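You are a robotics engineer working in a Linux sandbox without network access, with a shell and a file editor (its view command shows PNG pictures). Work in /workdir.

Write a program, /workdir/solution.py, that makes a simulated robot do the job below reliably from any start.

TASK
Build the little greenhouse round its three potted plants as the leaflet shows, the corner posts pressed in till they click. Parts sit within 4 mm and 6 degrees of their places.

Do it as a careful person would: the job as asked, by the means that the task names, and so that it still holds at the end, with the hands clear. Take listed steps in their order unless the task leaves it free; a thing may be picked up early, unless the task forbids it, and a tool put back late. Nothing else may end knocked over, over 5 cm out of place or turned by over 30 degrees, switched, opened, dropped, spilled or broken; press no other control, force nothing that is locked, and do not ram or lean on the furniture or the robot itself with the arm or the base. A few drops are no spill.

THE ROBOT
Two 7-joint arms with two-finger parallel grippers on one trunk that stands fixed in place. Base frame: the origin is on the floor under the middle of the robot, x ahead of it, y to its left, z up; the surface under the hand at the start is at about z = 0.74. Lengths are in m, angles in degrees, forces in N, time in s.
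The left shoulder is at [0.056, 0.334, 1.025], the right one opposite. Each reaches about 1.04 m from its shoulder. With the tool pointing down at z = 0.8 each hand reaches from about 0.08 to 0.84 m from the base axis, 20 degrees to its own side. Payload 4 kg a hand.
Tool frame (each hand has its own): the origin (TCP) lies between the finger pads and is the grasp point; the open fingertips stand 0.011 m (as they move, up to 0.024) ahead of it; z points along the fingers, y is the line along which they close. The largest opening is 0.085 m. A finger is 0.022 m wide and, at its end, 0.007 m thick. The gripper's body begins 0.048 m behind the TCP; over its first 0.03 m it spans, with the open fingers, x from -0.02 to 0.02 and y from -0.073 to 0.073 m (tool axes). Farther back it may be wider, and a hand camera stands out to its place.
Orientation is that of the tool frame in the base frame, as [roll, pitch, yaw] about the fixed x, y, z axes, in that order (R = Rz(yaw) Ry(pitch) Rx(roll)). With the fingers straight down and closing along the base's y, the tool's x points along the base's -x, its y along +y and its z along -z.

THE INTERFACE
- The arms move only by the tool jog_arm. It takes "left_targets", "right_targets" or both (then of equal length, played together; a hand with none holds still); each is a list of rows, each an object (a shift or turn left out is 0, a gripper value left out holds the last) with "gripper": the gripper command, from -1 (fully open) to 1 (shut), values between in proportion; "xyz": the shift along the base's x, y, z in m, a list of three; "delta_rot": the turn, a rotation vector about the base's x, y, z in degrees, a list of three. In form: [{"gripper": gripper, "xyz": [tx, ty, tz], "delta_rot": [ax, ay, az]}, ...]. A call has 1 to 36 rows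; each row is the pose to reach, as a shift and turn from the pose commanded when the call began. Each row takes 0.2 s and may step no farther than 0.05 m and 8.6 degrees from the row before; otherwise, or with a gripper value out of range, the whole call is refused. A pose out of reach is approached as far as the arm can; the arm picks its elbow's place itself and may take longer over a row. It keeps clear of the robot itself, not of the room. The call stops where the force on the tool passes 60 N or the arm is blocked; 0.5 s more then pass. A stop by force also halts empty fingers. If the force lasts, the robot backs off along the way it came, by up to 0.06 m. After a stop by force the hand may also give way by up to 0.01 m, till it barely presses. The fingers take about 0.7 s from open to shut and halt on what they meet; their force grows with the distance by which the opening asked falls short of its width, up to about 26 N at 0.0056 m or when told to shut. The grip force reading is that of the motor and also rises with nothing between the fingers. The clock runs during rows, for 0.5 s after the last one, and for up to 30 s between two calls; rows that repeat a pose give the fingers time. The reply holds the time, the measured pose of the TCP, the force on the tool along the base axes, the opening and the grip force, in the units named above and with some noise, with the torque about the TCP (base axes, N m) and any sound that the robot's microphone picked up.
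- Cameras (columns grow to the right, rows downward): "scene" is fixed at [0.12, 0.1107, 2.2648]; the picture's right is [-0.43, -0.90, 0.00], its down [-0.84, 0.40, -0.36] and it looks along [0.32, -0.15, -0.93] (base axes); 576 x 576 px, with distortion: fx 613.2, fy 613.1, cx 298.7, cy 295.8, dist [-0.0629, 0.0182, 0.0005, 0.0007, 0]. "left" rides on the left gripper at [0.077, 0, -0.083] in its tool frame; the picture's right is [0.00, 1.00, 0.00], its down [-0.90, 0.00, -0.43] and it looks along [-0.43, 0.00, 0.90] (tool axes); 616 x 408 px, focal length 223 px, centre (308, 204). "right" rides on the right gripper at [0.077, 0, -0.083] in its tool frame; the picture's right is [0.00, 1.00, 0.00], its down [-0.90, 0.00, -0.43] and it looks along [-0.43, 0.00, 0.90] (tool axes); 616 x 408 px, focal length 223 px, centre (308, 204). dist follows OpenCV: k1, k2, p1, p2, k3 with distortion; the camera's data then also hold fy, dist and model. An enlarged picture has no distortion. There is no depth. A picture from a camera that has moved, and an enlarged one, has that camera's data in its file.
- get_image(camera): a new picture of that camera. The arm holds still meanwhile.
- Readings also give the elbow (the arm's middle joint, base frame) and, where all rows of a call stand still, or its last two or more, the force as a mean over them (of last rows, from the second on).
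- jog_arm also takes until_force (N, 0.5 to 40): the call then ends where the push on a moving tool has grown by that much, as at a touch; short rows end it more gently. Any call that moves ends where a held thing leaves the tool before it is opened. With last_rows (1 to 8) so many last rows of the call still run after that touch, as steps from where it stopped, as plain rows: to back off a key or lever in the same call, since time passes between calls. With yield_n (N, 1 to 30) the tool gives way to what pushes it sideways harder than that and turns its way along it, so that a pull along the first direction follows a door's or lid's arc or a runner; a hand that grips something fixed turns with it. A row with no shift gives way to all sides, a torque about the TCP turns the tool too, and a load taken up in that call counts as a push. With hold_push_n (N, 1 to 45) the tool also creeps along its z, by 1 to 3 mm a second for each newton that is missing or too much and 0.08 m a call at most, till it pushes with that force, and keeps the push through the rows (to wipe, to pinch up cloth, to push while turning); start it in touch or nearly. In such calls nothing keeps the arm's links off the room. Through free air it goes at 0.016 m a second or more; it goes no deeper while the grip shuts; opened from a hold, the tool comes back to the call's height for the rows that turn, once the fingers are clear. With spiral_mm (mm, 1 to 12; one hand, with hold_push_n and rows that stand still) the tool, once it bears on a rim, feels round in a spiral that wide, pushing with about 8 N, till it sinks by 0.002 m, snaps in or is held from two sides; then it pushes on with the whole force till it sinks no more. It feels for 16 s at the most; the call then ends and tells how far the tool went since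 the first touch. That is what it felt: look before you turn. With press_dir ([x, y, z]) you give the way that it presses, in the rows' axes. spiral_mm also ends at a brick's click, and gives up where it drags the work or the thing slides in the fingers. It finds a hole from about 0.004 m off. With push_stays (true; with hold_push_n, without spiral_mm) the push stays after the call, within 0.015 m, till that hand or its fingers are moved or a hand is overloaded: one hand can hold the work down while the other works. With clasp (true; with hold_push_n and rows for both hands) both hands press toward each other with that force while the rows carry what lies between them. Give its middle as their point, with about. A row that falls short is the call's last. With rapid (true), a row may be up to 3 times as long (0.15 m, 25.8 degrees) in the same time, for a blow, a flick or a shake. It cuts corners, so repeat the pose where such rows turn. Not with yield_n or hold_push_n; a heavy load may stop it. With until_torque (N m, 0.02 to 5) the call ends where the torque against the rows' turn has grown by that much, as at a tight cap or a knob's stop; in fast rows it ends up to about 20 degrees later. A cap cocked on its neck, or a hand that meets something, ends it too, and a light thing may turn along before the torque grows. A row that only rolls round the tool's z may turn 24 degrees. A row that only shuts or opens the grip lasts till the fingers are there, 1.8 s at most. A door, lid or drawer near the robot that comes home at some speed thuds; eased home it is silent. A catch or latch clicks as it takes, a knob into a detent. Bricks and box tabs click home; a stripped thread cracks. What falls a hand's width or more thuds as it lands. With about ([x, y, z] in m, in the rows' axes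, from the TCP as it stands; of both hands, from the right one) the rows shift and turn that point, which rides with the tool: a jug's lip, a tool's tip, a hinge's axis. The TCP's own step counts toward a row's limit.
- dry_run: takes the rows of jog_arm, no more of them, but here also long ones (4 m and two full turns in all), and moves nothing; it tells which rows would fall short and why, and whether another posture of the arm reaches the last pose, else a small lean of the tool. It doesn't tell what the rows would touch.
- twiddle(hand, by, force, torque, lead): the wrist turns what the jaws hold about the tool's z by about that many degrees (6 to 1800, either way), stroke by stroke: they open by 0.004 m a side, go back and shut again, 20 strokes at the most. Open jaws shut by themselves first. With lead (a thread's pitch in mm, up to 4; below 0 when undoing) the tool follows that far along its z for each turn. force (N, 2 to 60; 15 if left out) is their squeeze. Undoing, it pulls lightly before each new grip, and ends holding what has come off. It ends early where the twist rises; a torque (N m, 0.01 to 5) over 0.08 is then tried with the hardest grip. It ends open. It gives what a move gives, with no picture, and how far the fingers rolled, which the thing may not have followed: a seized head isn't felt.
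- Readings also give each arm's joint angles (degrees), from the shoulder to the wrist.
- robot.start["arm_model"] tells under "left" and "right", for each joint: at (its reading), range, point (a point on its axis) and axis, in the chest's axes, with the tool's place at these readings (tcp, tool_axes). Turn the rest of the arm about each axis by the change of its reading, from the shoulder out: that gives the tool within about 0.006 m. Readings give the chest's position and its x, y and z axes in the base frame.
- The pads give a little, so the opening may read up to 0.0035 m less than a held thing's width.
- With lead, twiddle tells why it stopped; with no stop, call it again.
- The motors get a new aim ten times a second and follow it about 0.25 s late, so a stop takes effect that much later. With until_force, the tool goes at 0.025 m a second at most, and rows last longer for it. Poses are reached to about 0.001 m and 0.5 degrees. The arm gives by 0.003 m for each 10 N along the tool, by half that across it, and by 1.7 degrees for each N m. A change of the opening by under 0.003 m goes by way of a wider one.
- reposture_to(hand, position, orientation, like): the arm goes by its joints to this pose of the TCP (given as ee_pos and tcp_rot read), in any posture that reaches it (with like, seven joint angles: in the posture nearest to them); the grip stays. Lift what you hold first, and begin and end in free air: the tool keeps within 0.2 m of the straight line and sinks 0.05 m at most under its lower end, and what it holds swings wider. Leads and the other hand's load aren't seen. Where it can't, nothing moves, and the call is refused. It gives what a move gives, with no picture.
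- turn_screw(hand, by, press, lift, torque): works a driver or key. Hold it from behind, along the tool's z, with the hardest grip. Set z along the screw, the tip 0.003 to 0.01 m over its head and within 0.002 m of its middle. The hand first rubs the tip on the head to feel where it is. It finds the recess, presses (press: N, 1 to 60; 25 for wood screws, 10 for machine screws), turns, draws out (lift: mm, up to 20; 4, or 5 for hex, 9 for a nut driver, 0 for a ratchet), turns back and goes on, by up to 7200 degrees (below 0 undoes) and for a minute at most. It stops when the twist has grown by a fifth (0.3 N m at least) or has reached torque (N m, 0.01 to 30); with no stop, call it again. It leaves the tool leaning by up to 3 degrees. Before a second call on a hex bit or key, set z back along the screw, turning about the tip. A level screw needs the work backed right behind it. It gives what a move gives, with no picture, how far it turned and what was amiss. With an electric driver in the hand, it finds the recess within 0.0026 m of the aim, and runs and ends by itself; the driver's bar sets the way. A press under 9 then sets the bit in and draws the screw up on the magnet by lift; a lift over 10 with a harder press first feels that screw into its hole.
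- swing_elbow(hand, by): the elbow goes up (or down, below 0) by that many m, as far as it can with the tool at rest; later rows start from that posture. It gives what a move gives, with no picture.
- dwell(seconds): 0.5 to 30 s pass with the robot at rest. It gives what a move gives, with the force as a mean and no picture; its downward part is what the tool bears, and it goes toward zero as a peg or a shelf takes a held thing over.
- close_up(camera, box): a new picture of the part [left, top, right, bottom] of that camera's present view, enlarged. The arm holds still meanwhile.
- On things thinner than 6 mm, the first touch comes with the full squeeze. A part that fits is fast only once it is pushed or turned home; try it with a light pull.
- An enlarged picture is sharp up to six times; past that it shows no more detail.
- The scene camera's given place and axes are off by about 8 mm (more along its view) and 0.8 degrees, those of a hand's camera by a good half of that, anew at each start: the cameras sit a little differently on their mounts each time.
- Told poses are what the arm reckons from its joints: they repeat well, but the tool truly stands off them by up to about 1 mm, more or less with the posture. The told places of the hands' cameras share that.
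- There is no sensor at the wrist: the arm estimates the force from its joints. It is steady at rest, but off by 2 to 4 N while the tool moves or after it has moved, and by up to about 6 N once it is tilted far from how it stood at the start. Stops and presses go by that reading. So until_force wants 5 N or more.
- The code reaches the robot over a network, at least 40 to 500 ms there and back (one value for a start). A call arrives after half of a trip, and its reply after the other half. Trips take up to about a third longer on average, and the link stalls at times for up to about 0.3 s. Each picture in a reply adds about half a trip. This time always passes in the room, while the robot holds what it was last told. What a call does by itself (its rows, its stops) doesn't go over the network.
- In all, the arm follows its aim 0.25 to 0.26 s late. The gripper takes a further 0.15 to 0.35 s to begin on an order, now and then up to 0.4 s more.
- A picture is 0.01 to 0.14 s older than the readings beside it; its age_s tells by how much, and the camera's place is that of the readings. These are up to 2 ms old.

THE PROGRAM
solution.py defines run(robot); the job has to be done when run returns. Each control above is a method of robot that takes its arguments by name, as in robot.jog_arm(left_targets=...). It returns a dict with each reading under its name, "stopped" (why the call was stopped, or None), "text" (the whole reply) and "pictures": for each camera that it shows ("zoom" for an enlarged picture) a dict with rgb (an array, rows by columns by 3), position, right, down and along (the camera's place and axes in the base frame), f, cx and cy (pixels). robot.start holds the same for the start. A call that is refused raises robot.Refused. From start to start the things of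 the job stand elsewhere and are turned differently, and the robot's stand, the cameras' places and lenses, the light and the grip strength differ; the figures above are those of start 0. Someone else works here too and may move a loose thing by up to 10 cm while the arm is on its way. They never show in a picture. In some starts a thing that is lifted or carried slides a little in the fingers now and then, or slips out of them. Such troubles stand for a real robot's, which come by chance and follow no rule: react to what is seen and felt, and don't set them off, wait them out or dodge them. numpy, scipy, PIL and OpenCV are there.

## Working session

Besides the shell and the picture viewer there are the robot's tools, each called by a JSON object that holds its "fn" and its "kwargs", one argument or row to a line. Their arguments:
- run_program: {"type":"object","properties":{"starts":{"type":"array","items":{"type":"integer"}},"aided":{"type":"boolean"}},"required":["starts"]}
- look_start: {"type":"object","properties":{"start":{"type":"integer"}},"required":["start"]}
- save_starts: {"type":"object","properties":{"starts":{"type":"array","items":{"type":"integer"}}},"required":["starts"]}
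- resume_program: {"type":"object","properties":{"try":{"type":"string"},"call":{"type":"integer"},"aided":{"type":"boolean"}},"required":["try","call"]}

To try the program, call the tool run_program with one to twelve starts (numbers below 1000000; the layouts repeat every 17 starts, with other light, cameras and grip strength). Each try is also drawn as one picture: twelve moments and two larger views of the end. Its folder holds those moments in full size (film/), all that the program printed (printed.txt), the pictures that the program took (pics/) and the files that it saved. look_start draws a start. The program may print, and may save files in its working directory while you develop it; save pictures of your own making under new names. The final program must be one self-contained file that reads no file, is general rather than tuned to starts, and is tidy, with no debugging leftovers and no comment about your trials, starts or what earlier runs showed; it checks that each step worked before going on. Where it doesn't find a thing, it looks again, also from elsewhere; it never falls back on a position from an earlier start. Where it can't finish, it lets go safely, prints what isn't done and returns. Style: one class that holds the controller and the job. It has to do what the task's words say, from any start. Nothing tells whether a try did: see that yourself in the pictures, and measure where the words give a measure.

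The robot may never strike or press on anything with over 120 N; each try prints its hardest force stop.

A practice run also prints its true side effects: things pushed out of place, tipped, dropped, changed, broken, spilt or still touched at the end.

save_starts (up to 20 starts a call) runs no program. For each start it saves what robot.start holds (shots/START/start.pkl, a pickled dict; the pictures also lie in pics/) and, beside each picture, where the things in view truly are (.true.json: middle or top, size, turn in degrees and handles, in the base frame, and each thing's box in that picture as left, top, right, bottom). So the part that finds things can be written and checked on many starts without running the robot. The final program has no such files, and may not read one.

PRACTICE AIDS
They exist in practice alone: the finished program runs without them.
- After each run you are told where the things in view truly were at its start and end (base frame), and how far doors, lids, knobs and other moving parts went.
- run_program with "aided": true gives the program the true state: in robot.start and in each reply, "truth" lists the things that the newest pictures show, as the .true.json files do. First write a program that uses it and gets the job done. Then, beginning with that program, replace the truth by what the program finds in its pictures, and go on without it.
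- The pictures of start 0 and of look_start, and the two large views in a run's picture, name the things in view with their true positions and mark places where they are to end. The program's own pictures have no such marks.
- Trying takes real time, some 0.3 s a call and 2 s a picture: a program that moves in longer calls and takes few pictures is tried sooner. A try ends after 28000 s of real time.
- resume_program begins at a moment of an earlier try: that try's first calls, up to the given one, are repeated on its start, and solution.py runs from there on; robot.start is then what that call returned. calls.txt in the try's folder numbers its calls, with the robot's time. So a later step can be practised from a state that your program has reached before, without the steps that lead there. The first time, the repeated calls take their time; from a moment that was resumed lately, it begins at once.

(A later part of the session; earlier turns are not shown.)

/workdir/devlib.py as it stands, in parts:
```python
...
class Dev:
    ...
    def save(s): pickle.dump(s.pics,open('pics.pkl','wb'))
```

{"fn": "run_program", "kwargs": {
  "starts": [4],
  "aided": true
}}

```text
start 4: the program crashed; ended at 49 s after 28 calls; force stops 0; side effects: none; picture: runs/003_start4/film.png
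truly, at the start (base frame, m): potted ruby houseleek middle [0.443, -0.279, 0.782], turned 128.0 degrees; potted white ghost plant middle [0.474, 0.0, 0.774], turned 48.0 degrees; potted golden sedum middle [0.474, -0.094, 0.774], turned 6.0 degrees; long wall pane middle [0.629, 0.28, 0.795], turned -90.0 degrees; long wall pane middle [0.679, 0.28, 0.795], turned -90.0 degrees; short wall pane middle [0.579, 0.35, 0.795], turned -90.0 degrees; short wall pane middle [0.579, 0.21, 0.795], turned -90.0 degrees; roof frame middle [0.672, -0.366, 0.771], turned 85.0 degrees; roof pane middle [0.515, 0.28, 0.766], turned -90.0 degrees; roof pane middle [0.56, -0.305, 0.766], turned -90.0 degrees; ridge cap middle [0.452, 0.28, 0.765], turned -90.0 degrees; corner post middle [0.733, 0.37, 0.809], turned -90.0 degrees; corner post middle [0.733, 0.31, 0.809], turned -90.0 degrees; corner post middle [0.733, 0.25, 0.809], turned -90.0 degrees; corner post middle [0.733, 0.19, 0.809], turned -90.0 degrees; greenhouse pane board middle [0.595, 0.28, 0.755], turned -90.0 degrees
truly, at the end (base frame, m): potted ruby houseleek middle [0.443, -0.279, 0.782], turned 128.0 degrees; potted white ghost plant middle [0.474, 0.0, 0.774], turned 48.0 degrees; potted golden sedum middle [0.474, -0.094, 0.774], turned 6.0 degrees; long wall pane middle [0.629, 0.28, 0.795], turned -90.0 degrees; long wall pane middle [0.679, 0.28, 0.795], turned -90.0 degrees; short wall pane middle [0.579, 0.35, 0.795], turned -90.0 degrees; short wall pane middle [0.579, 0.21, 0.795], turned -90.0 degrees; roof frame middle [0.672, -0.366, 0.771], turned 85.0 degrees; roof pane middle [0.515, 0.28, 0.766], turned -90.0 degrees; roof pane middle [0.56, -0.305, 0.766], turned -90.0 degrees;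 ridge cap middle [0.452, 0.28, 0.765], turned -90.0 degrees; corner post middle [0.733, 0.37, 0.809], turned -90.0 degrees; corner post middle [0.733, 0.31, 0.809], turned -90.0 degrees; corner post middle [0.733, 0.25, 0.809], turned -90.0 degrees; corner post middle [0.733, 0.19, 0.809], turned -90.0 degrees; greenhouse roof board middle [0.595, -0.305, 0.748], turned -90.0 degrees
   3.   -0.16] F [-1.0, -1.1, 0.2] gap 0.0853 None []
cap_side [209, 151, 390, 271] (408, 616, 3) 758.0
cap_side2 [196, 177, 298, 245] (408, 616, 3) 1337.7
left to [0.5 0.4 1. ] err [-79.3  11.6  65.7] [-0.29  3.2  -0.19] F [0.5, -0.7, -1.5] gap 0.0853 None []
left to [0.47   0.3984 0.8444] err [-69.9   9.8 117.6] [10.66  8.64 29.41] F [1.4, 0.2, 0.7] gap 0.0853 None []
cap_end [302, 136, 404, 204] (408, 616, 3) 1337.7
left to [0.7    0.4431 0.8914] err [-297.5  -35.5   70.9] [10.83  8.79 29.37] F [1.1, 1.4, -0.9] gap 0.0853 None []
rack_end [403, 204, 551, 301] (408, 616, 3) 927.9
left to [0.5  0.45 1.05] err [-297.3  -35.4   71.4] [ 7.25 10.58 29.98] F [-1.2, -0.5, -0.2] gap 0.0853 None []
right to [ 0.7049 -0.366   0.8823] err [-47.    3.5  30. ] [-0.1  -4.9  -0.06] F [-0.4, 0.7, 0.2] gap 0.0853 None []
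frame_top [189, 158, 420, 311] (408, 616, 3) 594.5
right to [ 0.6072 -0.366   0.8674] err [-47.    4.   30.4] [ 0.09 -5.    0.05] F [-0.1, 0.3, 1.7] gap 0.0853 None []
frame_side [198, 126, 410, 267] (408, 616, 3) 645.1
frame_side2 [323, 163, 425, 231] (408, 616, 3) 1337.7
right to [ 0.6671 -0.5164  0.85  ] err [-99.6 138.8  46.3] [  0.36  -0.08 -75.4 ] F [-1.7, 1.0, 1.5] gap 0.0853 stopped in row 3 (right hand): the arm was blocked (upper arm on something outside); the commanded pose is now the measured one []
frame_end [146, 133, 292, 229] (408, 616, 3) 940.6
right to [ 0.55 -0.3   1.  ] err [-1.  -1.2 -0.4] [-37.94  -0.36 -65.34] F [-0.9, 1.0, 1.7] gap 0.0853 None []
right to [ 0.6579 -0.015   0.8683] err [ -83.5 -222.1  103.1] [-53.65 -17.49 -53.41] F [-1.8, -1.3, -0.7] gap 0.0853 None []
Traceback (most recent call last):
  File "solution.py", line 61, in run
    d.aim(R_,[0.625,-0.015,0.756],DOWN@Ry(25),0.22); d.zoom(R_,[0.625,-0.015,0.756],0.14,'base_top'); d.zoom(R_,[0.57,-0.115,0.756],0.02,'base_hole')
                                                     ~~~~~~^^^^^^^^^^^^^^^^^^^^^^^^^^^^^^^^^^^^^^^^^
  File "solution.py", line 37, in zoom
    r=s.r.close_up(camera=h,box=box); P=r['pictures']['zoom']
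Refused: 661 is not a number from 0 to 616
```

```bash
cd /workdir && head -50 runs/003_start4/printed.txt | cut -c1-250; cat runs/003_start4/calls.txt | cut -c1-200 | head -20; ls runs/003_start4
```

```text
right to [ 0.45 -0.35  1.05] err [ 0.   0.9 -0.3] [-0. -0.  0.] F [-1.5, 0.2, -1.0] gap 0.0853 None []
time_s: 2.5
left_ee_pos: [0.4666, 0.2793, 1.0883]
left_tcp_rot: [-179.9, 0.1, -179.9]
left_wrist_force: [1.9, -0.7, 0.0]
left_ft_torque: [0.11, 0.41, -0.2]
left_finger_gap: 0.0853
left_gripper_force: 0.0
left_joint angles: [-36.0, 25.2, -66.5, 81.9, 23.0, 87.6, 150.5]
left_elbow: [0.1949, 0.4401, 1.4081]
right_ee_pos: [0.45, -0.3491, 1.0497]
right_tcp_rot: [-180.0, 0.0, -180.0]
right_wrist_force: [-1.5, 0.2, -1.0]
right_ft_torque: [-0.05, -0.28, 0.13]
right_finger_gap: 0.0853
right_gripper_force: 0.0
right_joint angles: [-33.5, 15.6, -39.7, 91.5, 10.2, 76.5, 172.4]
right_elbow: [0.1471, -0.3959, 1.4311]
right joints allow a turn about the tool's z of: [360.0, -50.0]
chest position: [-0.0, -0.0002, 1.0248]
chest axes: [[1.0, 0.0, 0.0], [0.0, 1.0, 0.0], [0.0, 0.0, 1.0]]
left to [0.7663 0.25   0.9273] err [-114.3   11.4   61. ] [-0.27 -9.7   0.3 ] F [0.2, -0.2, -0.7] gap 0.0853 None []
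post_top [246, 254, 348, 321] (408, 616, 3) 1346.4
left to [0.6956 0.25   0.9508] err [-114.7   11.5   61.3] [-0.1  -9.8  -0.03] F [0.1, -0.3, 0.3] gap 0.0853 None []
post_top2 [249, 195, 351, 263] (408, 616, 3) 1337.7
rack1 [235, 126, 405, 238] (408, 616, 3) 807.8
left to [0.55 0.3  1.  ] err [-114.5   10.6   61.6] [-0.2  -9.9  -0.02] F [1.6, -0.4, 0.1] gap 0.0853 None []
left to [0.5481 0.28   0.8623] err [-115.1   10.9   61.4] [ 0.17 -9.8  -0.27] F [-0.1, -1.3, 0.3] gap 0.0853 None []
roofpane_top [199, 190, 398, 321] (408, 616, 3) 690.1
left to [0.4103 0.28   0.8483] err [-79.3  10.6  65.6] [ 0.1   3.   -0.16] F [-1.0, -1.1, 0.2] gap 0.0853 None []
cap_side [209, 151, 390, 271] (408, 616, 3) 758.0
cap_side2 [196, 177, 298, 245] (408, 616, 3) 1337.7
left to [0.5 0.4 1. ] err [-79.3  11.6  65.7] [-0.29  3.2  -0.19] F [0.5, -0.7, -1.5] gap 0.0853 None []
left to [0.47   0.3984 0.8444] err [-69.9   9.8 117.6] [10.66  8.64 29.41] F [1.4, 0.2, 0.7] gap 0.0853 None []
cap_end [302, 136, 404, 204] (408, 616, 3) 1337.7
left to [0.7    0.4431 0.8914] err [-297.5  -35.5   70.9] [10.83  8.79 29.37] F [1.1, 1.4, -0.9] gap 0.0853 None []
rack_end [403, 204, 551, 301] (408, 616, 3) 927.9
left to [0.5  0.45 1.05] err [-297.3  -35.4   71.4] [ 7.25 10.58 29.98] F [-1.2, -0.5, -0.2] gap 0.0853 None []
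right to [ 0.7049 -0.366   0.8823] err [-47.    3.5  30. ] [-0.1  -4.9  -0.06] F [-0.4, 0.7, 0.2] gap 0.0853 None []
frame_top [189, 158, 420, 311] (408, 616, 3) 594.5
right to [ 0.6072 -0.366   0.8674] err [-47.    4.   30.4] [ 0.09 -5.    0.05] F [-0.1, 0.3, 1.7] gap 0.0853 None []
frame_side [198, 126, 410, 267] (408, 616, 3) 645.1
frame_side2 [323, 163, 425, 231] (408, 616, 3) 1337.7
right to [ 0.6671 -0.5164  0.85  ] err [-99.6 138.8  46.3] [  0.36  -0.08 -75.4 ] F [-1.7, 1.0, 1.5] gap 0.0853 stopped in row 3 (right hand): the arm was blocked (upper arm on something outside); the commanded pose is now the measured one []
frame_end [146, 133, 292, 229] (408, 616, 3) 940.6
right to [ 0.55 -0.3   1.  ] err [-1.  -1.2 -0.4] [-37.94  -0.36 -65.34] F [-0.9, 1.0, 1.7] gap 0.0853 None []
right to [ 0.6579 -0.015   0.8683] err [ -83.5 -222.1  103.1] [-53.65 -17.49 -53.41] F [-1.8, -1.3, -0.7] gap 0.0853 None []
Traceback (most recent call last):
1 2.5 s jog_arm
2 5.2 s jog_arm
3 5.7 s close_up
4 8.3 s jog_arm
5 8.7 s close_up
6 9.4 s close_up
7 11.6 s jog_arm
8 13.5 s jog_arm
9 13.9 s close_up
10 16.5 s jog_arm
11 17.1 s close_up
12 17.7 s close_up
13 21.6 s jog_arm
14 24.2 s jog_arm
15 24.6 s close_up
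16 26.0 s jog_arm
17 26.5 s close_up
18 30.1 s jog_arm
19 33.5 s jog_arm
20 33.8 s close_up
calls.txt
cap_end.png
cap_side.png
cap_side2.png
film
film.png
frame_end.png
frame_side.png
frame_side2.png
frame_top.png
pics
post_top.png
post_top2.png
printed.txt
rack1.png
rack_end.png
roofpane_top.png
solution.py
```

View /workdir/runs/003_start4/film.png

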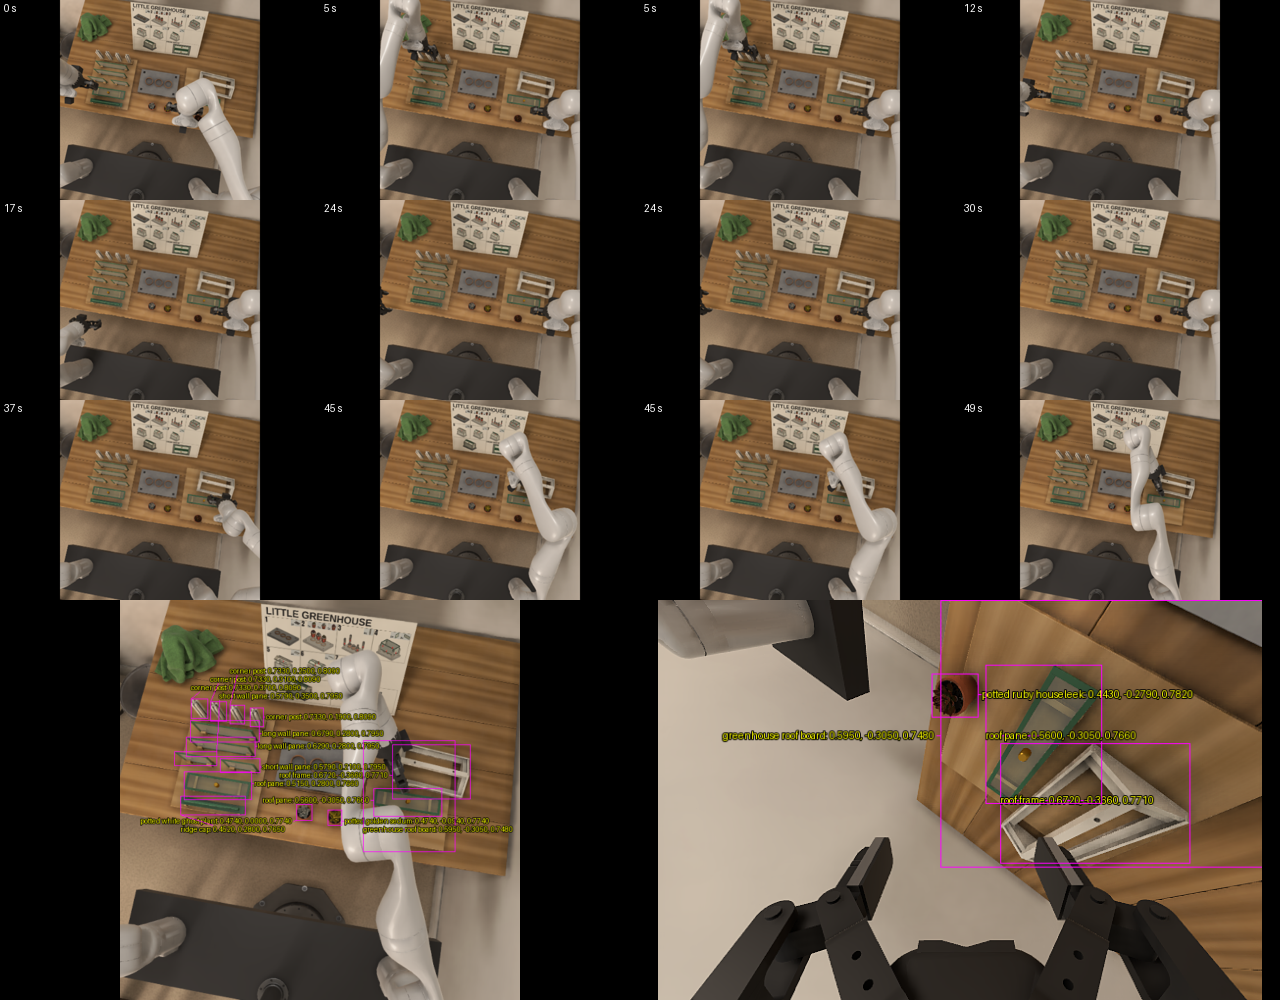

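```bash
cd /workdir && cat > mont.py <<'EOF'
import sys
from PIL import Image, ImageDraw
out=sys.argv[1]; cols=int(sys.argv[2]); fs=sys.argv[3:]
ims=[Image.open(f).convert('RGB') for f in fs]
w=max(i.width for i in ims); h=max(i.height for i in ims)
M=Image.new('RGB',(w*cols,h*((len(ims)+cols-1)//cols)))
for j,(i,f) in enumerate(zip(ims,fs)):
    ImageDraw.Draw(i).text((3,3),f.split('/')[-1],fill=(255,255,0))
    M.paste(i,(w*(j%cols),h*(j//cols)))
M.save(out)
EOF
cd runs/003_start4 && python3 ../../mont.py ../../v/a.png 3 post_top.png post_top2.png rack1.png roofpane_top.png cap_side.png cap_side2.png frame_top.png frame_side.png frame_side2.png
```

```text
(no output)
```

View /workdir/v/a.png

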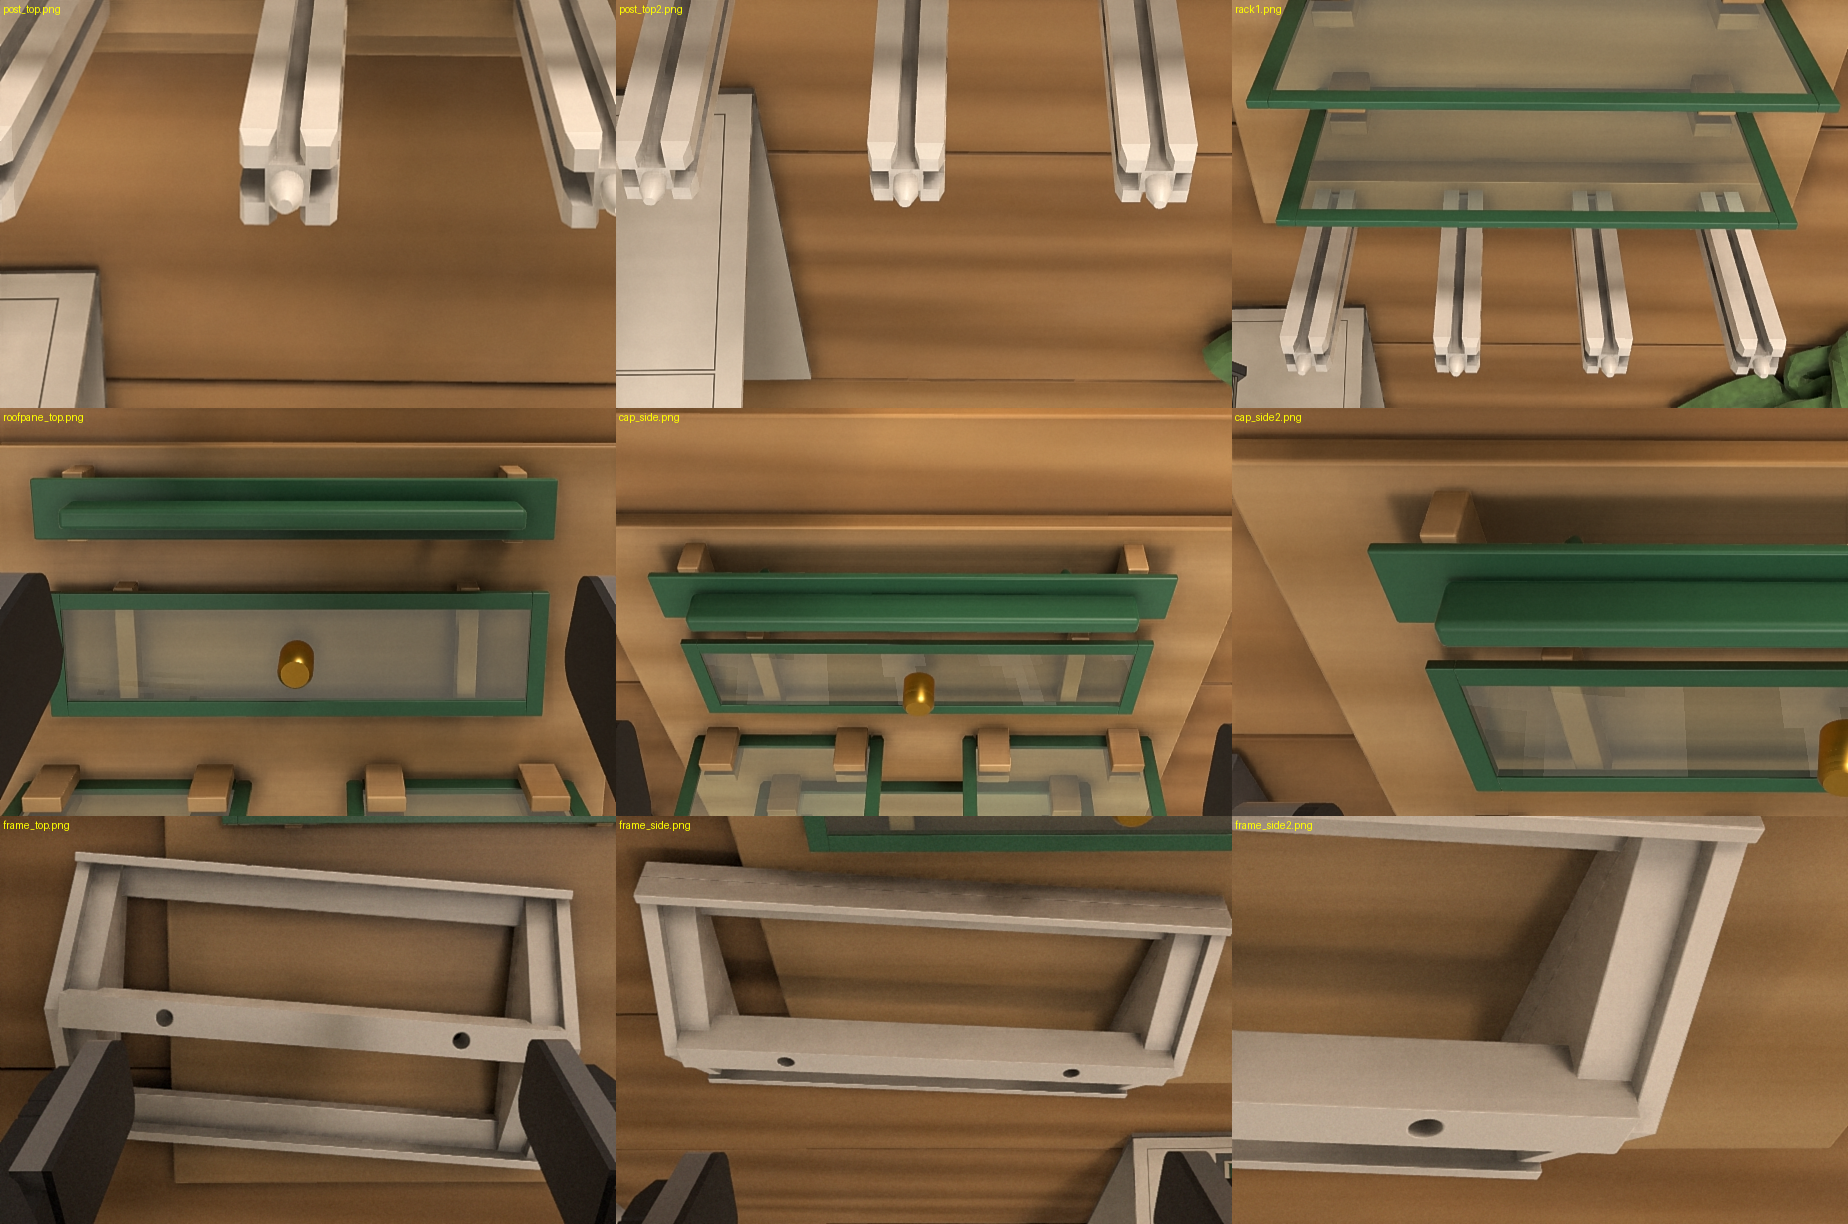

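```bash
cd /workdir && cat > chk.py <<'EOF'
import pickle,numpy as np,json
from scipy.spatial.transform import Rotation as Rot
np.set_printoptions(precision=4,suppress=True,linewidth=200)
for i in range(17):
    s=pickle.load(open(f'shots/{i}/start.pkl','rb'))
    o=[]
    for h in('left','right'):
        P=s['pictures'][h];R=Rot.from_euler('xyz',s[h+'_tcp_rot'],degrees=True).as_matrix()
        o.append(f"{R.T@(P['position']-s[h+'_ee_pos'])} {R.T@P['along']} f{P['f']} {P['rgb'].shape[:2]} {P.get('dist')} q7 {s[h+'_joint angles'][6]} q3 {s[h+'_joint angles'][2]}")
    print(i,' | '.join(o))
s=pickle.load(open('shots/4/start.pkl','rb'));P=s['pictures']['scene']
import cv2
def bp(P,u,v,z):
    K=np.array([[P['f'],0,P['cx']],[0,P['fy'],P['cy']],[0,0,1]])
    x,y=cv2.undistortPoints(np.array([[[u,v]]],float),K,np.array(P['dist'],float))[0,0]
    d=x*P['right']+y*P['down']+P['along'];return P['position']+d*(z-P['position'][2])/d[2]
print('table front right',bp(P,555,396,.74),'front left',bp(P,0,310,.74),'leaflet bottom',bp(P,212,143,.74),bp(P,396,166,.74))
s=pickle.load(open('shots/0/start.pkl','rb'));P=s['pictures']['scene']
print('table',bp(P,490,295,.74),bp(P,358,84,.74),bp(P,55,495,.74),'wall foot',bp(P,445,365,0),bp(P,570,560,0))
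EOF
python3 chk.py
```

```text
0 [ 0.0768 -0.0006 -0.0839] [-0.4307  0.003   0.9025] f222.9 (408, 616) None q7 -135.1 q3 3.7 | [ 0.0776 -0.0011 -0.0826] [-0.4308  0.0027  0.9024] f222.9 (408, 616) None q7 147.5 q3 -60.7
1 [ 0.0773  0.0006 -0.0841] [-0.432   0.0002  0.9019] f222.9 (408, 616) None q7 161.0 q3 -26.0 | [ 0.0767  0.0014 -0.0823] [-0.4317  0.0013  0.902 ] f222.9 (408, 616) None q7 140.4 q3 -62.0
2 [ 0.0765  0.0001 -0.084 ] [-0.4313  0.0004  0.9022] f222.9 (408, 616) None q7 148.1 q3 -44.4 | [ 0.0763 -0.0007 -0.0825] [-0.432   0.0013  0.9018] f222.9 (408, 616) None q7 138.9 q3 -31.0
3 [ 0.0775 -0.0001 -0.0838] [-0.4302  0.0003  0.9028] f222.9 (408, 616) None q7 -161.5 q3 39.8 | [ 0.078   0.0007 -0.0825] [-0.4297  0.0009  0.9029] f222.9 (408, 616) None q7 140.6 q3 -31.8
4 [ 0.0772 -0.0005 -0.0842] [-0.4289  0.0001  0.9034] f222.9 (408, 616) None q7 150.5 q3 -66.5 | [ 0.0767 -0.0002 -0.0788] [-0.4297  0.0004  0.903 ] f222.9 (408, 616) None q7 143.0 q3 -44.8
5 [ 0.0773  0.0004 -0.0839] [-0.4288 -0.0008  0.9034] f222.9 (408, 616) None q7 163.8 q3 -38.7 | [ 0.0765  0.0013 -0.0823] [-0.4293 -0.0005  0.9031] f222.9 (408, 616) None q7 142.6 q3 -23.1
6 [ 0.0762  0.0001 -0.0836] [-0.4306 -0.0007  0.9025] f222.9 (408, 616) None q7 -116.2 q3 22.5 | [ 0.0761 -0.0007 -0.0822] [-0.4316 -0.0009  0.9021] f222.9 (408, 616) None q7 142.3 q3 -15.2
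7 [ 0.0766 -0.0008 -0.0844] [-0.4299 -0.0016  0.9029] f222.9 (408, 616) None q7 156.3 q3 -37.0 | [ 0.0777 -0.001  -0.0821] [-0.4304 -0.0009  0.9027] f222.9 (408, 616) None q7 142.5 q3 -38.6
8 [ 0.0775 -0.0003 -0.0839] [-0.4314 -0.0007  0.9022] f222.9 (408, 616) None q7 -134.0 q3 2.1 | [ 0.078   0.0001 -0.0822] [-0.4315 -0.      0.902 ] f222.9 (408, 616) None q7 139.0 q3 -62.9
9 [ 0.0762  0.0003 -0.084 ] [-0.4314 -0.0023  0.9022] f222.9 (408, 616) None q7 128.7 q3 83.2 | [ 0.0758 -0.0007 -0.0825] [-0.4309 -0.0015  0.9025] f222.9 (408, 616) None q7 143.0 q3 -44.4
10 [ 0.0761 -0.0001 -0.0837] [-0.4286  0.0022  0.9035] f222.9 (408, 616) None q7 146.4 q3 -70.5 | [ 0.0761 -0.0009 -0.0826] [-0.428   0.0022  0.9038] f222.9 (408, 616) None q7 141.5 q3 -23.9
11 [ 0.077  -0.001  -0.0841] [-0.4311  0.0022  0.9024] f222.9 (408, 616) None q7 148.2 q3 -67.2 | [ 0.078  -0.0009 -0.0823] [-0.4321  0.0025  0.9019] f222.9 (408, 616) None q7 139.4 q3 -31.4
12 [ 0.0763  0.0003 -0.084 ] [-0.4304  0.0006  0.9027] f222.9 (408, 616) None q7 -131.2 q3 1.3 | [ 0.0756 -0.0002 -0.0826] [-0.4305  0.0005  0.9025] f222.9 (408, 616) None q7 138.2 q3 -34.7
13 [ 0.0768  0.0007 -0.0843] [-0.4299  0.0012  0.9029] f222.9 (408, 616) None q7 159.9 q3 -36.0 | [ 0.0759 -0.     -0.082 ] [-0.4294  0.0004  0.9032] f222.9 (408, 616) None q7 141.6 q3 -51.4
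14 [ 0.0773 -0.0005 -0.084 ] [-0.4312 -0.0004  0.9023] f222.9 (408, 616) None q7 -137.1 q3 77.7 | [ 0.078  -0.0002 -0.0826] [-0.4302 -0.0006  0.9027] f222.9 (408, 616) None q7 139.9 q3 -39.2
15 [ 0.0771  0.0005 -0.0843] [-0.4303  0.002   0.9028] f222.9 (408, 616) None q7 -148.2 q3 65.7 | [ 0.0767  0.0016 -0.0823] [-0.4303  0.0014  0.9027] f222.9 (408, 616) None q7 140.6 q3 -31.8
16 [ 0.0771 -0.0006 -0.0836] [-0.4317  0.0001  0.902 ] f222.9 (408, 616) None q7 -130.3 q3 -9.9 | [ 0.0777 -0.0004 -0.0829] [-0.4316 -0.0007  0.9021] f222.9 (408, 616) None q7 141.3 q3 -32.1
table front right [ 0.3884 -0.6258  0.74  ] front left [0.3853 0.5801 0.74  ] leaflet bottom [0.8371 0.1918 0.74  ] [ 0.846  -0.2302  0.74  ]
table [ 0.4282 -0.6017  0.74  ] [ 1.2006 -0.6034  0.74  ] [0.4328 0.6105 0.74  ] wall foot [ 0.4074 -0.6409  0.    ] [-0.3845 -0.6879  0.    ]
```

```bash
cd /workdir && cat > devlib.py <<'EOF'
import numpy as np, cv2, pickle
from scipy.spatial.transform import Rotation as Rot
np.set_printoptions(precision=4,suppress=True,linewidth=200)
R0=np.diag([1.,-1.,-1.])
def Rz(a): return Rot.from_euler('z',a,degrees=True).as_matrix()
def Ry(a): return Rot.from_euler('y',a,degrees=True).as_matrix()
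def Rx(a): return Rot.from_euler('x',a,degrees=True).as_matrix()
def ori(yaw,lean=0): return Rz(yaw)@R0@Ry(lean)   # lean>0: fingers point toward the camera side
CAMP=np.array([0.077,0,-0.083]); CAMA=np.array([-0.43,0,0.903])
def split(R):
    z=R[:,2]; ax=np.cross([0,0,-1.],z); s=np.linalg.norm(ax)
    sw=ax/s*np.arctan2(s,-z[2]) if s>1e-9 else np.zeros(3)
    x=Rot.from_rotvec(-sw).apply(R[:,0]); return sw,np.degrees(np.arctan2(x[1],x[0]))
def join(sw,yaw): return Rot.from_rotvec(sw).as_matrix()@Rz(yaw)@R0
class Dev:
    def __init__(s,robot):
        s.r=robot; s.last=robot.start; s.cmd={}; s.grip={'left':-1,'right':-1}; s.pics={}; s.yaw={}
        for h in ('left','right'):
            s.cmd[h]=s.pose(h); y=split(s.cmd[h][1])[1]; q7=s.last[h+'_joint angles'][6]*(-1 if h=='left' else 1)
            s.yaw[h]=y+360*round((q7-y)/360)
    def pose(s,h):
        return np.array(s.last[h+'_ee_pos']),Rot.from_euler('xyz',s.last[h+'_tcp_rot'],degrees=True).as_matrix()
    def move(s,h,p=None,R=None,grip=None,step=0.04,hold=0,v=False,**kw):
        p0,Ra=s.cmd[h]
        p=p0 if p is None else np.array(p,float); R=Ra if R is None else R
        s0,y0=split(Ra); y0+=360*round((s.yaw[h]-y0)/360); s1,y1=split(R)
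        n=int(max(1,np.ceil(np.linalg.norm(p-p0)/step),np.ceil(np.hypot(np.degrees(np.linalg.norm(s1-s0))*1.2,y1-y0)/7.5)))
        if grip is not None: s.grip[h]=grip
        rows=[]
        for k in range(1,n+1):
            t=k/n; Rk=join(s0+(s1-s0)*t,y0+(y1-y0)*t)
            rows.append((p0+(p-p0)*t,Rk))
        rows+=[rows[-1]]*hold
        while rows:
            part,rows=rows[:20 if len(rows)>30 or abs(y1-y0)>150 else 36],rows[20 if len(rows)>30 or abs(y1-y0)>150 else 36:]
            p0,Ra=s.cmd[h]
            T=[{'xyz':(a-p0).tolist(),'delta_rot':Rot.from_matrix(B@Ra.T).as_rotvec(degrees=True).tolist(),'gripper':s.grip[h]} for a,B in part]
            s.last=s.r.jog_arm(**{h+'_targets':T},**kw)
            s.cmd[h]=part[-1]
            q,Q=s.pose(h)
            if s.last['stopped'] or np.linalg.norm(q-part[-1][0])>0.01 or 'hold_push_n' in kw:
                s.cmd[h]=(q,Q if np.linalg.norm(Rot.from_matrix(Q@R.T).as_rotvec(degrees=True))>1.5 else R); v=True; break
        y=split(s.cmd[h][1])[1]; s.yaw[h]=y
        L=s.last
        print(h[0],'to',p.round(4),'err',((q-p)*1000).round(1),Rot.from_matrix(Q@R.T).as_rotvec(degrees=True).round(2),'F',L[h+'_wrist_force'],'gap',L[h+'_finger_gap'],'q',np.round(L[h+'_joint angles']),'elb',L[h+'_elbow'],L['stopped'])
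        if v: print('   ',[l for l in L['text'].split('\n') if not l.startswith(('left_','right_','chest','time_s'))])
        return s.last
    def aim(s,h,target,R,dist):
        return s.move(h,np.array(target)-R@CAMA*dist-R@CAMP,R,hold=1)
    def zoom(s,h,target,half,name):
        p,R=s.pose(h); c=p+R@CAMP
        d=R.T@(np.array(target)-c); z=d@CAMA
        u=308+223*d[1]/z; v=204+223*(d@np.array([-0.903,0,-0.43]))/z
        w=min(308,max(223*half/z,51)); hh=w*408/616
        u=np.clip(u,w,616-w); v=np.clip(v,hh,408-hh)
        box=[int(u-w),int(v-hh),int(u+w),int(v+hh)]
        r=s.r.close_up(camera=h,box=box); P=r['pictures']['zoom']
        cv2.imwrite(name+'.png',P['rgb'][:,:,::-1]); P=dict(P); P['tool']=(p,R); P['hand']=h; P['gap']=s.last[h+'_finger_gap']; P['truth']=r.get('truth'); s.pics[name]=P
        print('  ',name,box,P['f'],R.T@(P['position']-p),R.T@P['along'],R.T@P['right'])
    def view(s,h,target,R,dist,half,name):
        s.aim(h,target,R,dist); s.zoom(h,target,half,name)
    def save(s): pickle.dump(s.pics,open('pics.pkl','wb'))
EOF
cat > t_body.py <<'EOF'
def run(robot):
    d=Dev(robot)
    try: body(d)
    finally: d.save()
def body(d):
    L='left';R_='right'
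    d.move(R_,[0.40,-0.33,1.05],ori(0))
    d.move(L,[0.45,0.33,1.05],ori(0))
    B=[0.625,-0.015,0.756]
    for k,(y,l,ds) in enumerate([(0,25,0.25),(0,0,0.25),(-90,25,0.25),(-90,45,0.25),(60,10,0.25),(0,55,0.25),(-45,25,0.18)]):
        d.view(L,B,ori(y,l),ds,0.15,f'Lbase{k}')
    d.move(L,[0.55,0.25,1.0],ori(0,25))
    d.view(L,[0.733,0.25,0.865],ori(0,25),0.15,0.02,'post0')
    d.view(L,[0.733,0.25,0.865],ori(0,60),0.18,0.02,'post1'); d.zoom(L,[0.70,0.28,0.81],0.14,'rack1')
    d.view(L,[0.66,0.28,0.80],ori(0,25),0.25,0.16,'rack0')
    d.view(L,[0.66,0.28,0.80],ori(-90,60),0.28,0.16,'rack2'); d.zoom(L,[0.733,0.37,0.81],0.09,'post2')
    d.view(L,[0.49,0.28,0.77],ori(0,25),0.2,0.12,'roof0')
    d.view(L,[0.49,0.28,0.77],ori(0,-15),0.25,0.12,'roof1')
    d.view(L,[0.49,0.33,0.77],ori(-90,70),0.25,0.08,'roof2')
    d.move(L,[0.45,0.4,1.05],ori(0))
    for k,(y,l,ds) in enumerate([(0,25,0.25),(0,0,0.25),(90,25,0.25),(90,45,0.25),(-60,10,0.25),(0,55,0.25),(45,25,0.18)]):
        d.view(R_,B,ori(y,l),ds,0.15,f'Rbase{k}')
    F=[0.672,-0.366,0.771]
    d.move(R_,[0.55,-0.3,1.0],ori(0,25))
    d.view(R_,F,ori(0,25),0.22,0.13,'frame0')
    d.view(R_,F,ori(0,65),0.25,0.13,'frame1')
    d.view(R_,F,ori(-70,55),0.25,0.13,'frame2')
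    d.view(R_,F,ori(-90,10),0.25,0.13,'frame3')
    P=[0.474,-0.047,0.775]
    d.move(R_,[0.5,-0.2,1.0],ori(0,25))
    d.view(R_,P,ori(0,25),0.2,0.09,'pots0')
    d.view(R_,P,ori(0,-15),0.22,0.09,'pots1')
    d.view(R_,P,ori(60,70),0.22,0.09,'pots2')
EOF
cat devlib.py t_body.py > solution.py
```

```text
(no output)
```

{"fn": "run_program", "kwargs": {
  "starts": [4],
  "aided": true
}}

```text
start 4: the program ran to its end; ended at 139 s after 66 calls; force stops 0; side effects: none; picture: runs/004_start4/film.png
truly, at the start (base frame, m): potted ruby houseleek middle [0.443, -0.279, 0.782], turned 128.0 degrees; potted white ghost plant middle [0.474, 0.0, 0.774], turned 48.0 degrees; potted golden sedum middle [0.474, -0.094, 0.774], turned 6.0 degrees; long wall pane middle [0.629, 0.28, 0.795], turned -90.0 degrees; long wall pane middle [0.679, 0.28, 0.795], turned -90.0 degrees; short wall pane middle [0.579, 0.35, 0.795], turned -90.0 degrees; short wall pane middle [0.579, 0.21, 0.795], turned -90.0 degrees; roof frame middle [0.672, -0.366, 0.771], turned 85.0 degrees; roof pane middle [0.515, 0.28, 0.766], turned -90.0 degrees; roof pane middle [0.56, -0.305, 0.766], turned -90.0 degrees; ridge cap middle [0.452, 0.28, 0.765], turned -90.0 degrees; corner post middle [0.733, 0.37, 0.809], turned -90.0 degrees; corner post middle [0.733, 0.31, 0.809], turned -90.0 degrees; corner post middle [0.733, 0.25, 0.809], turned -90.0 degrees; corner post middle [0.733, 0.19, 0.809], turned -90.0 degrees; greenhouse pane board middle [0.595, 0.28, 0.755], turned -90.0 degrees
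truly, at the end (base frame, m): potted ruby houseleek middle [0.443, -0.279, 0.782], turned 128.0 degrees; potted white ghost plant middle [0.474, 0.0, 0.774], turned 48.0 degrees; potted golden sedum middle [0.474, -0.094, 0.774], turned 6.0 degrees; long wall pane middle [0.629, 0.28, 0.795], turned -90.0 degrees; long wall pane middle [0.679, 0.28, 0.795], turned -90.0 degrees; short wall pane middle [0.579, 0.35, 0.795], turned -90.0 degrees; short wall pane middle [0.579, 0.21, 0.795], turned -90.0 degrees; roof frame middle [0.672, -0.366, 0.771], turned 85.0 degrees; roof pane middle [0.515, 0.28, 0.766], turned -90.0 degrees; roof pane middle [0.56, -0.305, 0.766], turned -90.0 degrees; ridge cap middle [0.452, 0.28, 0.765], turned -90.0 degrees; corner post middle [0.733, 0.37, 0.809], turned -90.0 degrees; corner post middle [0.733, 0.31, 0.809], turned -90.0 degrees; corner post middle [0.733, 0.25, 0.809], turned -90.0 degrees; corner post middle [0.733, 0.19, 0.809], turned -90.0 degrees; slate base middle [0.625, -0.015, 0.756], turned -90.0 degrees
5 -0.366   0.859 ] err [13.9 -0.4  4.1] [0.  6.3 0. ] F [-1.9, -1.8, 2.8] gap 0.0853 q [ 13.  45.  30. 145.  19. -70. -21.] elb [0.3549, -0.2688, 1.3192] None
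    ['right hand out of reach, approached as far as the arm can: row 7 (row 7: joint 4 at its end (1 is at the shoulder); short by 0.014 m and 6.0 degrees)', "right joints allow a turn about the tool's z of: [310.0, -200.0]"]
   frame1 [187, 123, 427, 282] 572.1 [ 0.0737 -0.     -0.0803] [-0.4342 -0.001   0.9009] [-0.001   1.      0.0006]
r to [ 0.638  -0.2726  0.8779] err [-0.6 -0.   0. ] [-0.07 -0.09 -0.22] F [-1.3, -1.6, 1.0] gap 0.0853 q [ 65.  82.  86.  80. -31.  61. -71.] elb [0.2471, 0.0439, 1.0741] None
   frame2 [191, 127, 423, 280] 592.0 [ 0.0741  0.0015 -0.0794] [-0.432   0.0006  0.9019] [0.0017 1.     0.0002]
r to [ 0.672  -0.3712  0.9169] err [-0.3 -0.8  0.5] [ 0.   -0.1   0.02] F [-3.0, -0.3, 0.5] gap 0.0853 q [ 27.  60.  70.  60. -46.  85. -62.] elb [0.3919, -0.173, 1.23] None
   frame3 [192, 127, 423, 281] 590.7 [ 0.0743  0.0014 -0.0789] [-0.4302  0.001   0.9027] [ 0.0002  1.     -0.0009]
r to [ 0.5 -0.2  1. ] err [-1.1  0.8 -0.2] [0.09 0.   0.24] F [-0.9, -1.1, 0.4] gap 0.0853 q [ 82.  18.  76. 114. -21.  38.   4.] elb [0.0878, -0.1959, 1.4232] None
r to [ 0.4409 -0.047   0.8673] err [-0.7 -0.2 -0.2] [0. 0. 0.] F [-1.5, -0.4, 1.0] gap 0.0853 q [ 89.  38.  59. 118. -39.  25.  -8.] elb [0.0749, -0.07, 1.3549] None
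   pots0 [207, 136, 408, 269] 683.3 [ 0.0736  0.0005 -0.0795] [-0.4331 -0.002   0.9014] [-0.0001  1.      0.0022]
r to [ 0.5209 -0.047   0.8822] err [0.1 0.4 0.4] [-0.1   0.2  -0.07] F [-1.7, -1.3, -1.4] gap 0.0853 q [ 46.  54.  44.  64. -37.  90.  -6.] elb [0.302, -0.0859, 1.2671] None
   pots1 [217, 143, 399, 263] 754.6 [ 0.0739  0.0001 -0.0783] [-0.4312 -0.002   0.9023] [-0.0012  1.      0.0018]
r to [ 0.4227 -0.1359  0.8311] err [21.6 19.7 11.4] [-9.42 20.47 -4.4 ] F [-1.5, 1.0, 0.5] gap 0.0853 q [-42.  63. -62. 138.  -9. -20.  67.] elb [0.3299, -0.586, 1.221] stopped in row 13 (right hand): the arm was blocked (upper arm on something outside); the commanded pose is now the measured one
    ["right joints allow a turn about the tool's z of: [320.0, -190.0]", 'the right upper arm leant on something, up to 31 N', 'stops so far: 1', 'stopped in row 13 (right hand): the arm was blocked (upper arm on something outside); the commanded pose is now the measured one']
   pots2 [205, 135, 404, 266] 690.1 [ 0.0737 -0.0008 -0.08  ] [-0.4301 -0.0004  0.9028] [-0.0024  1.     -0.0008]
```

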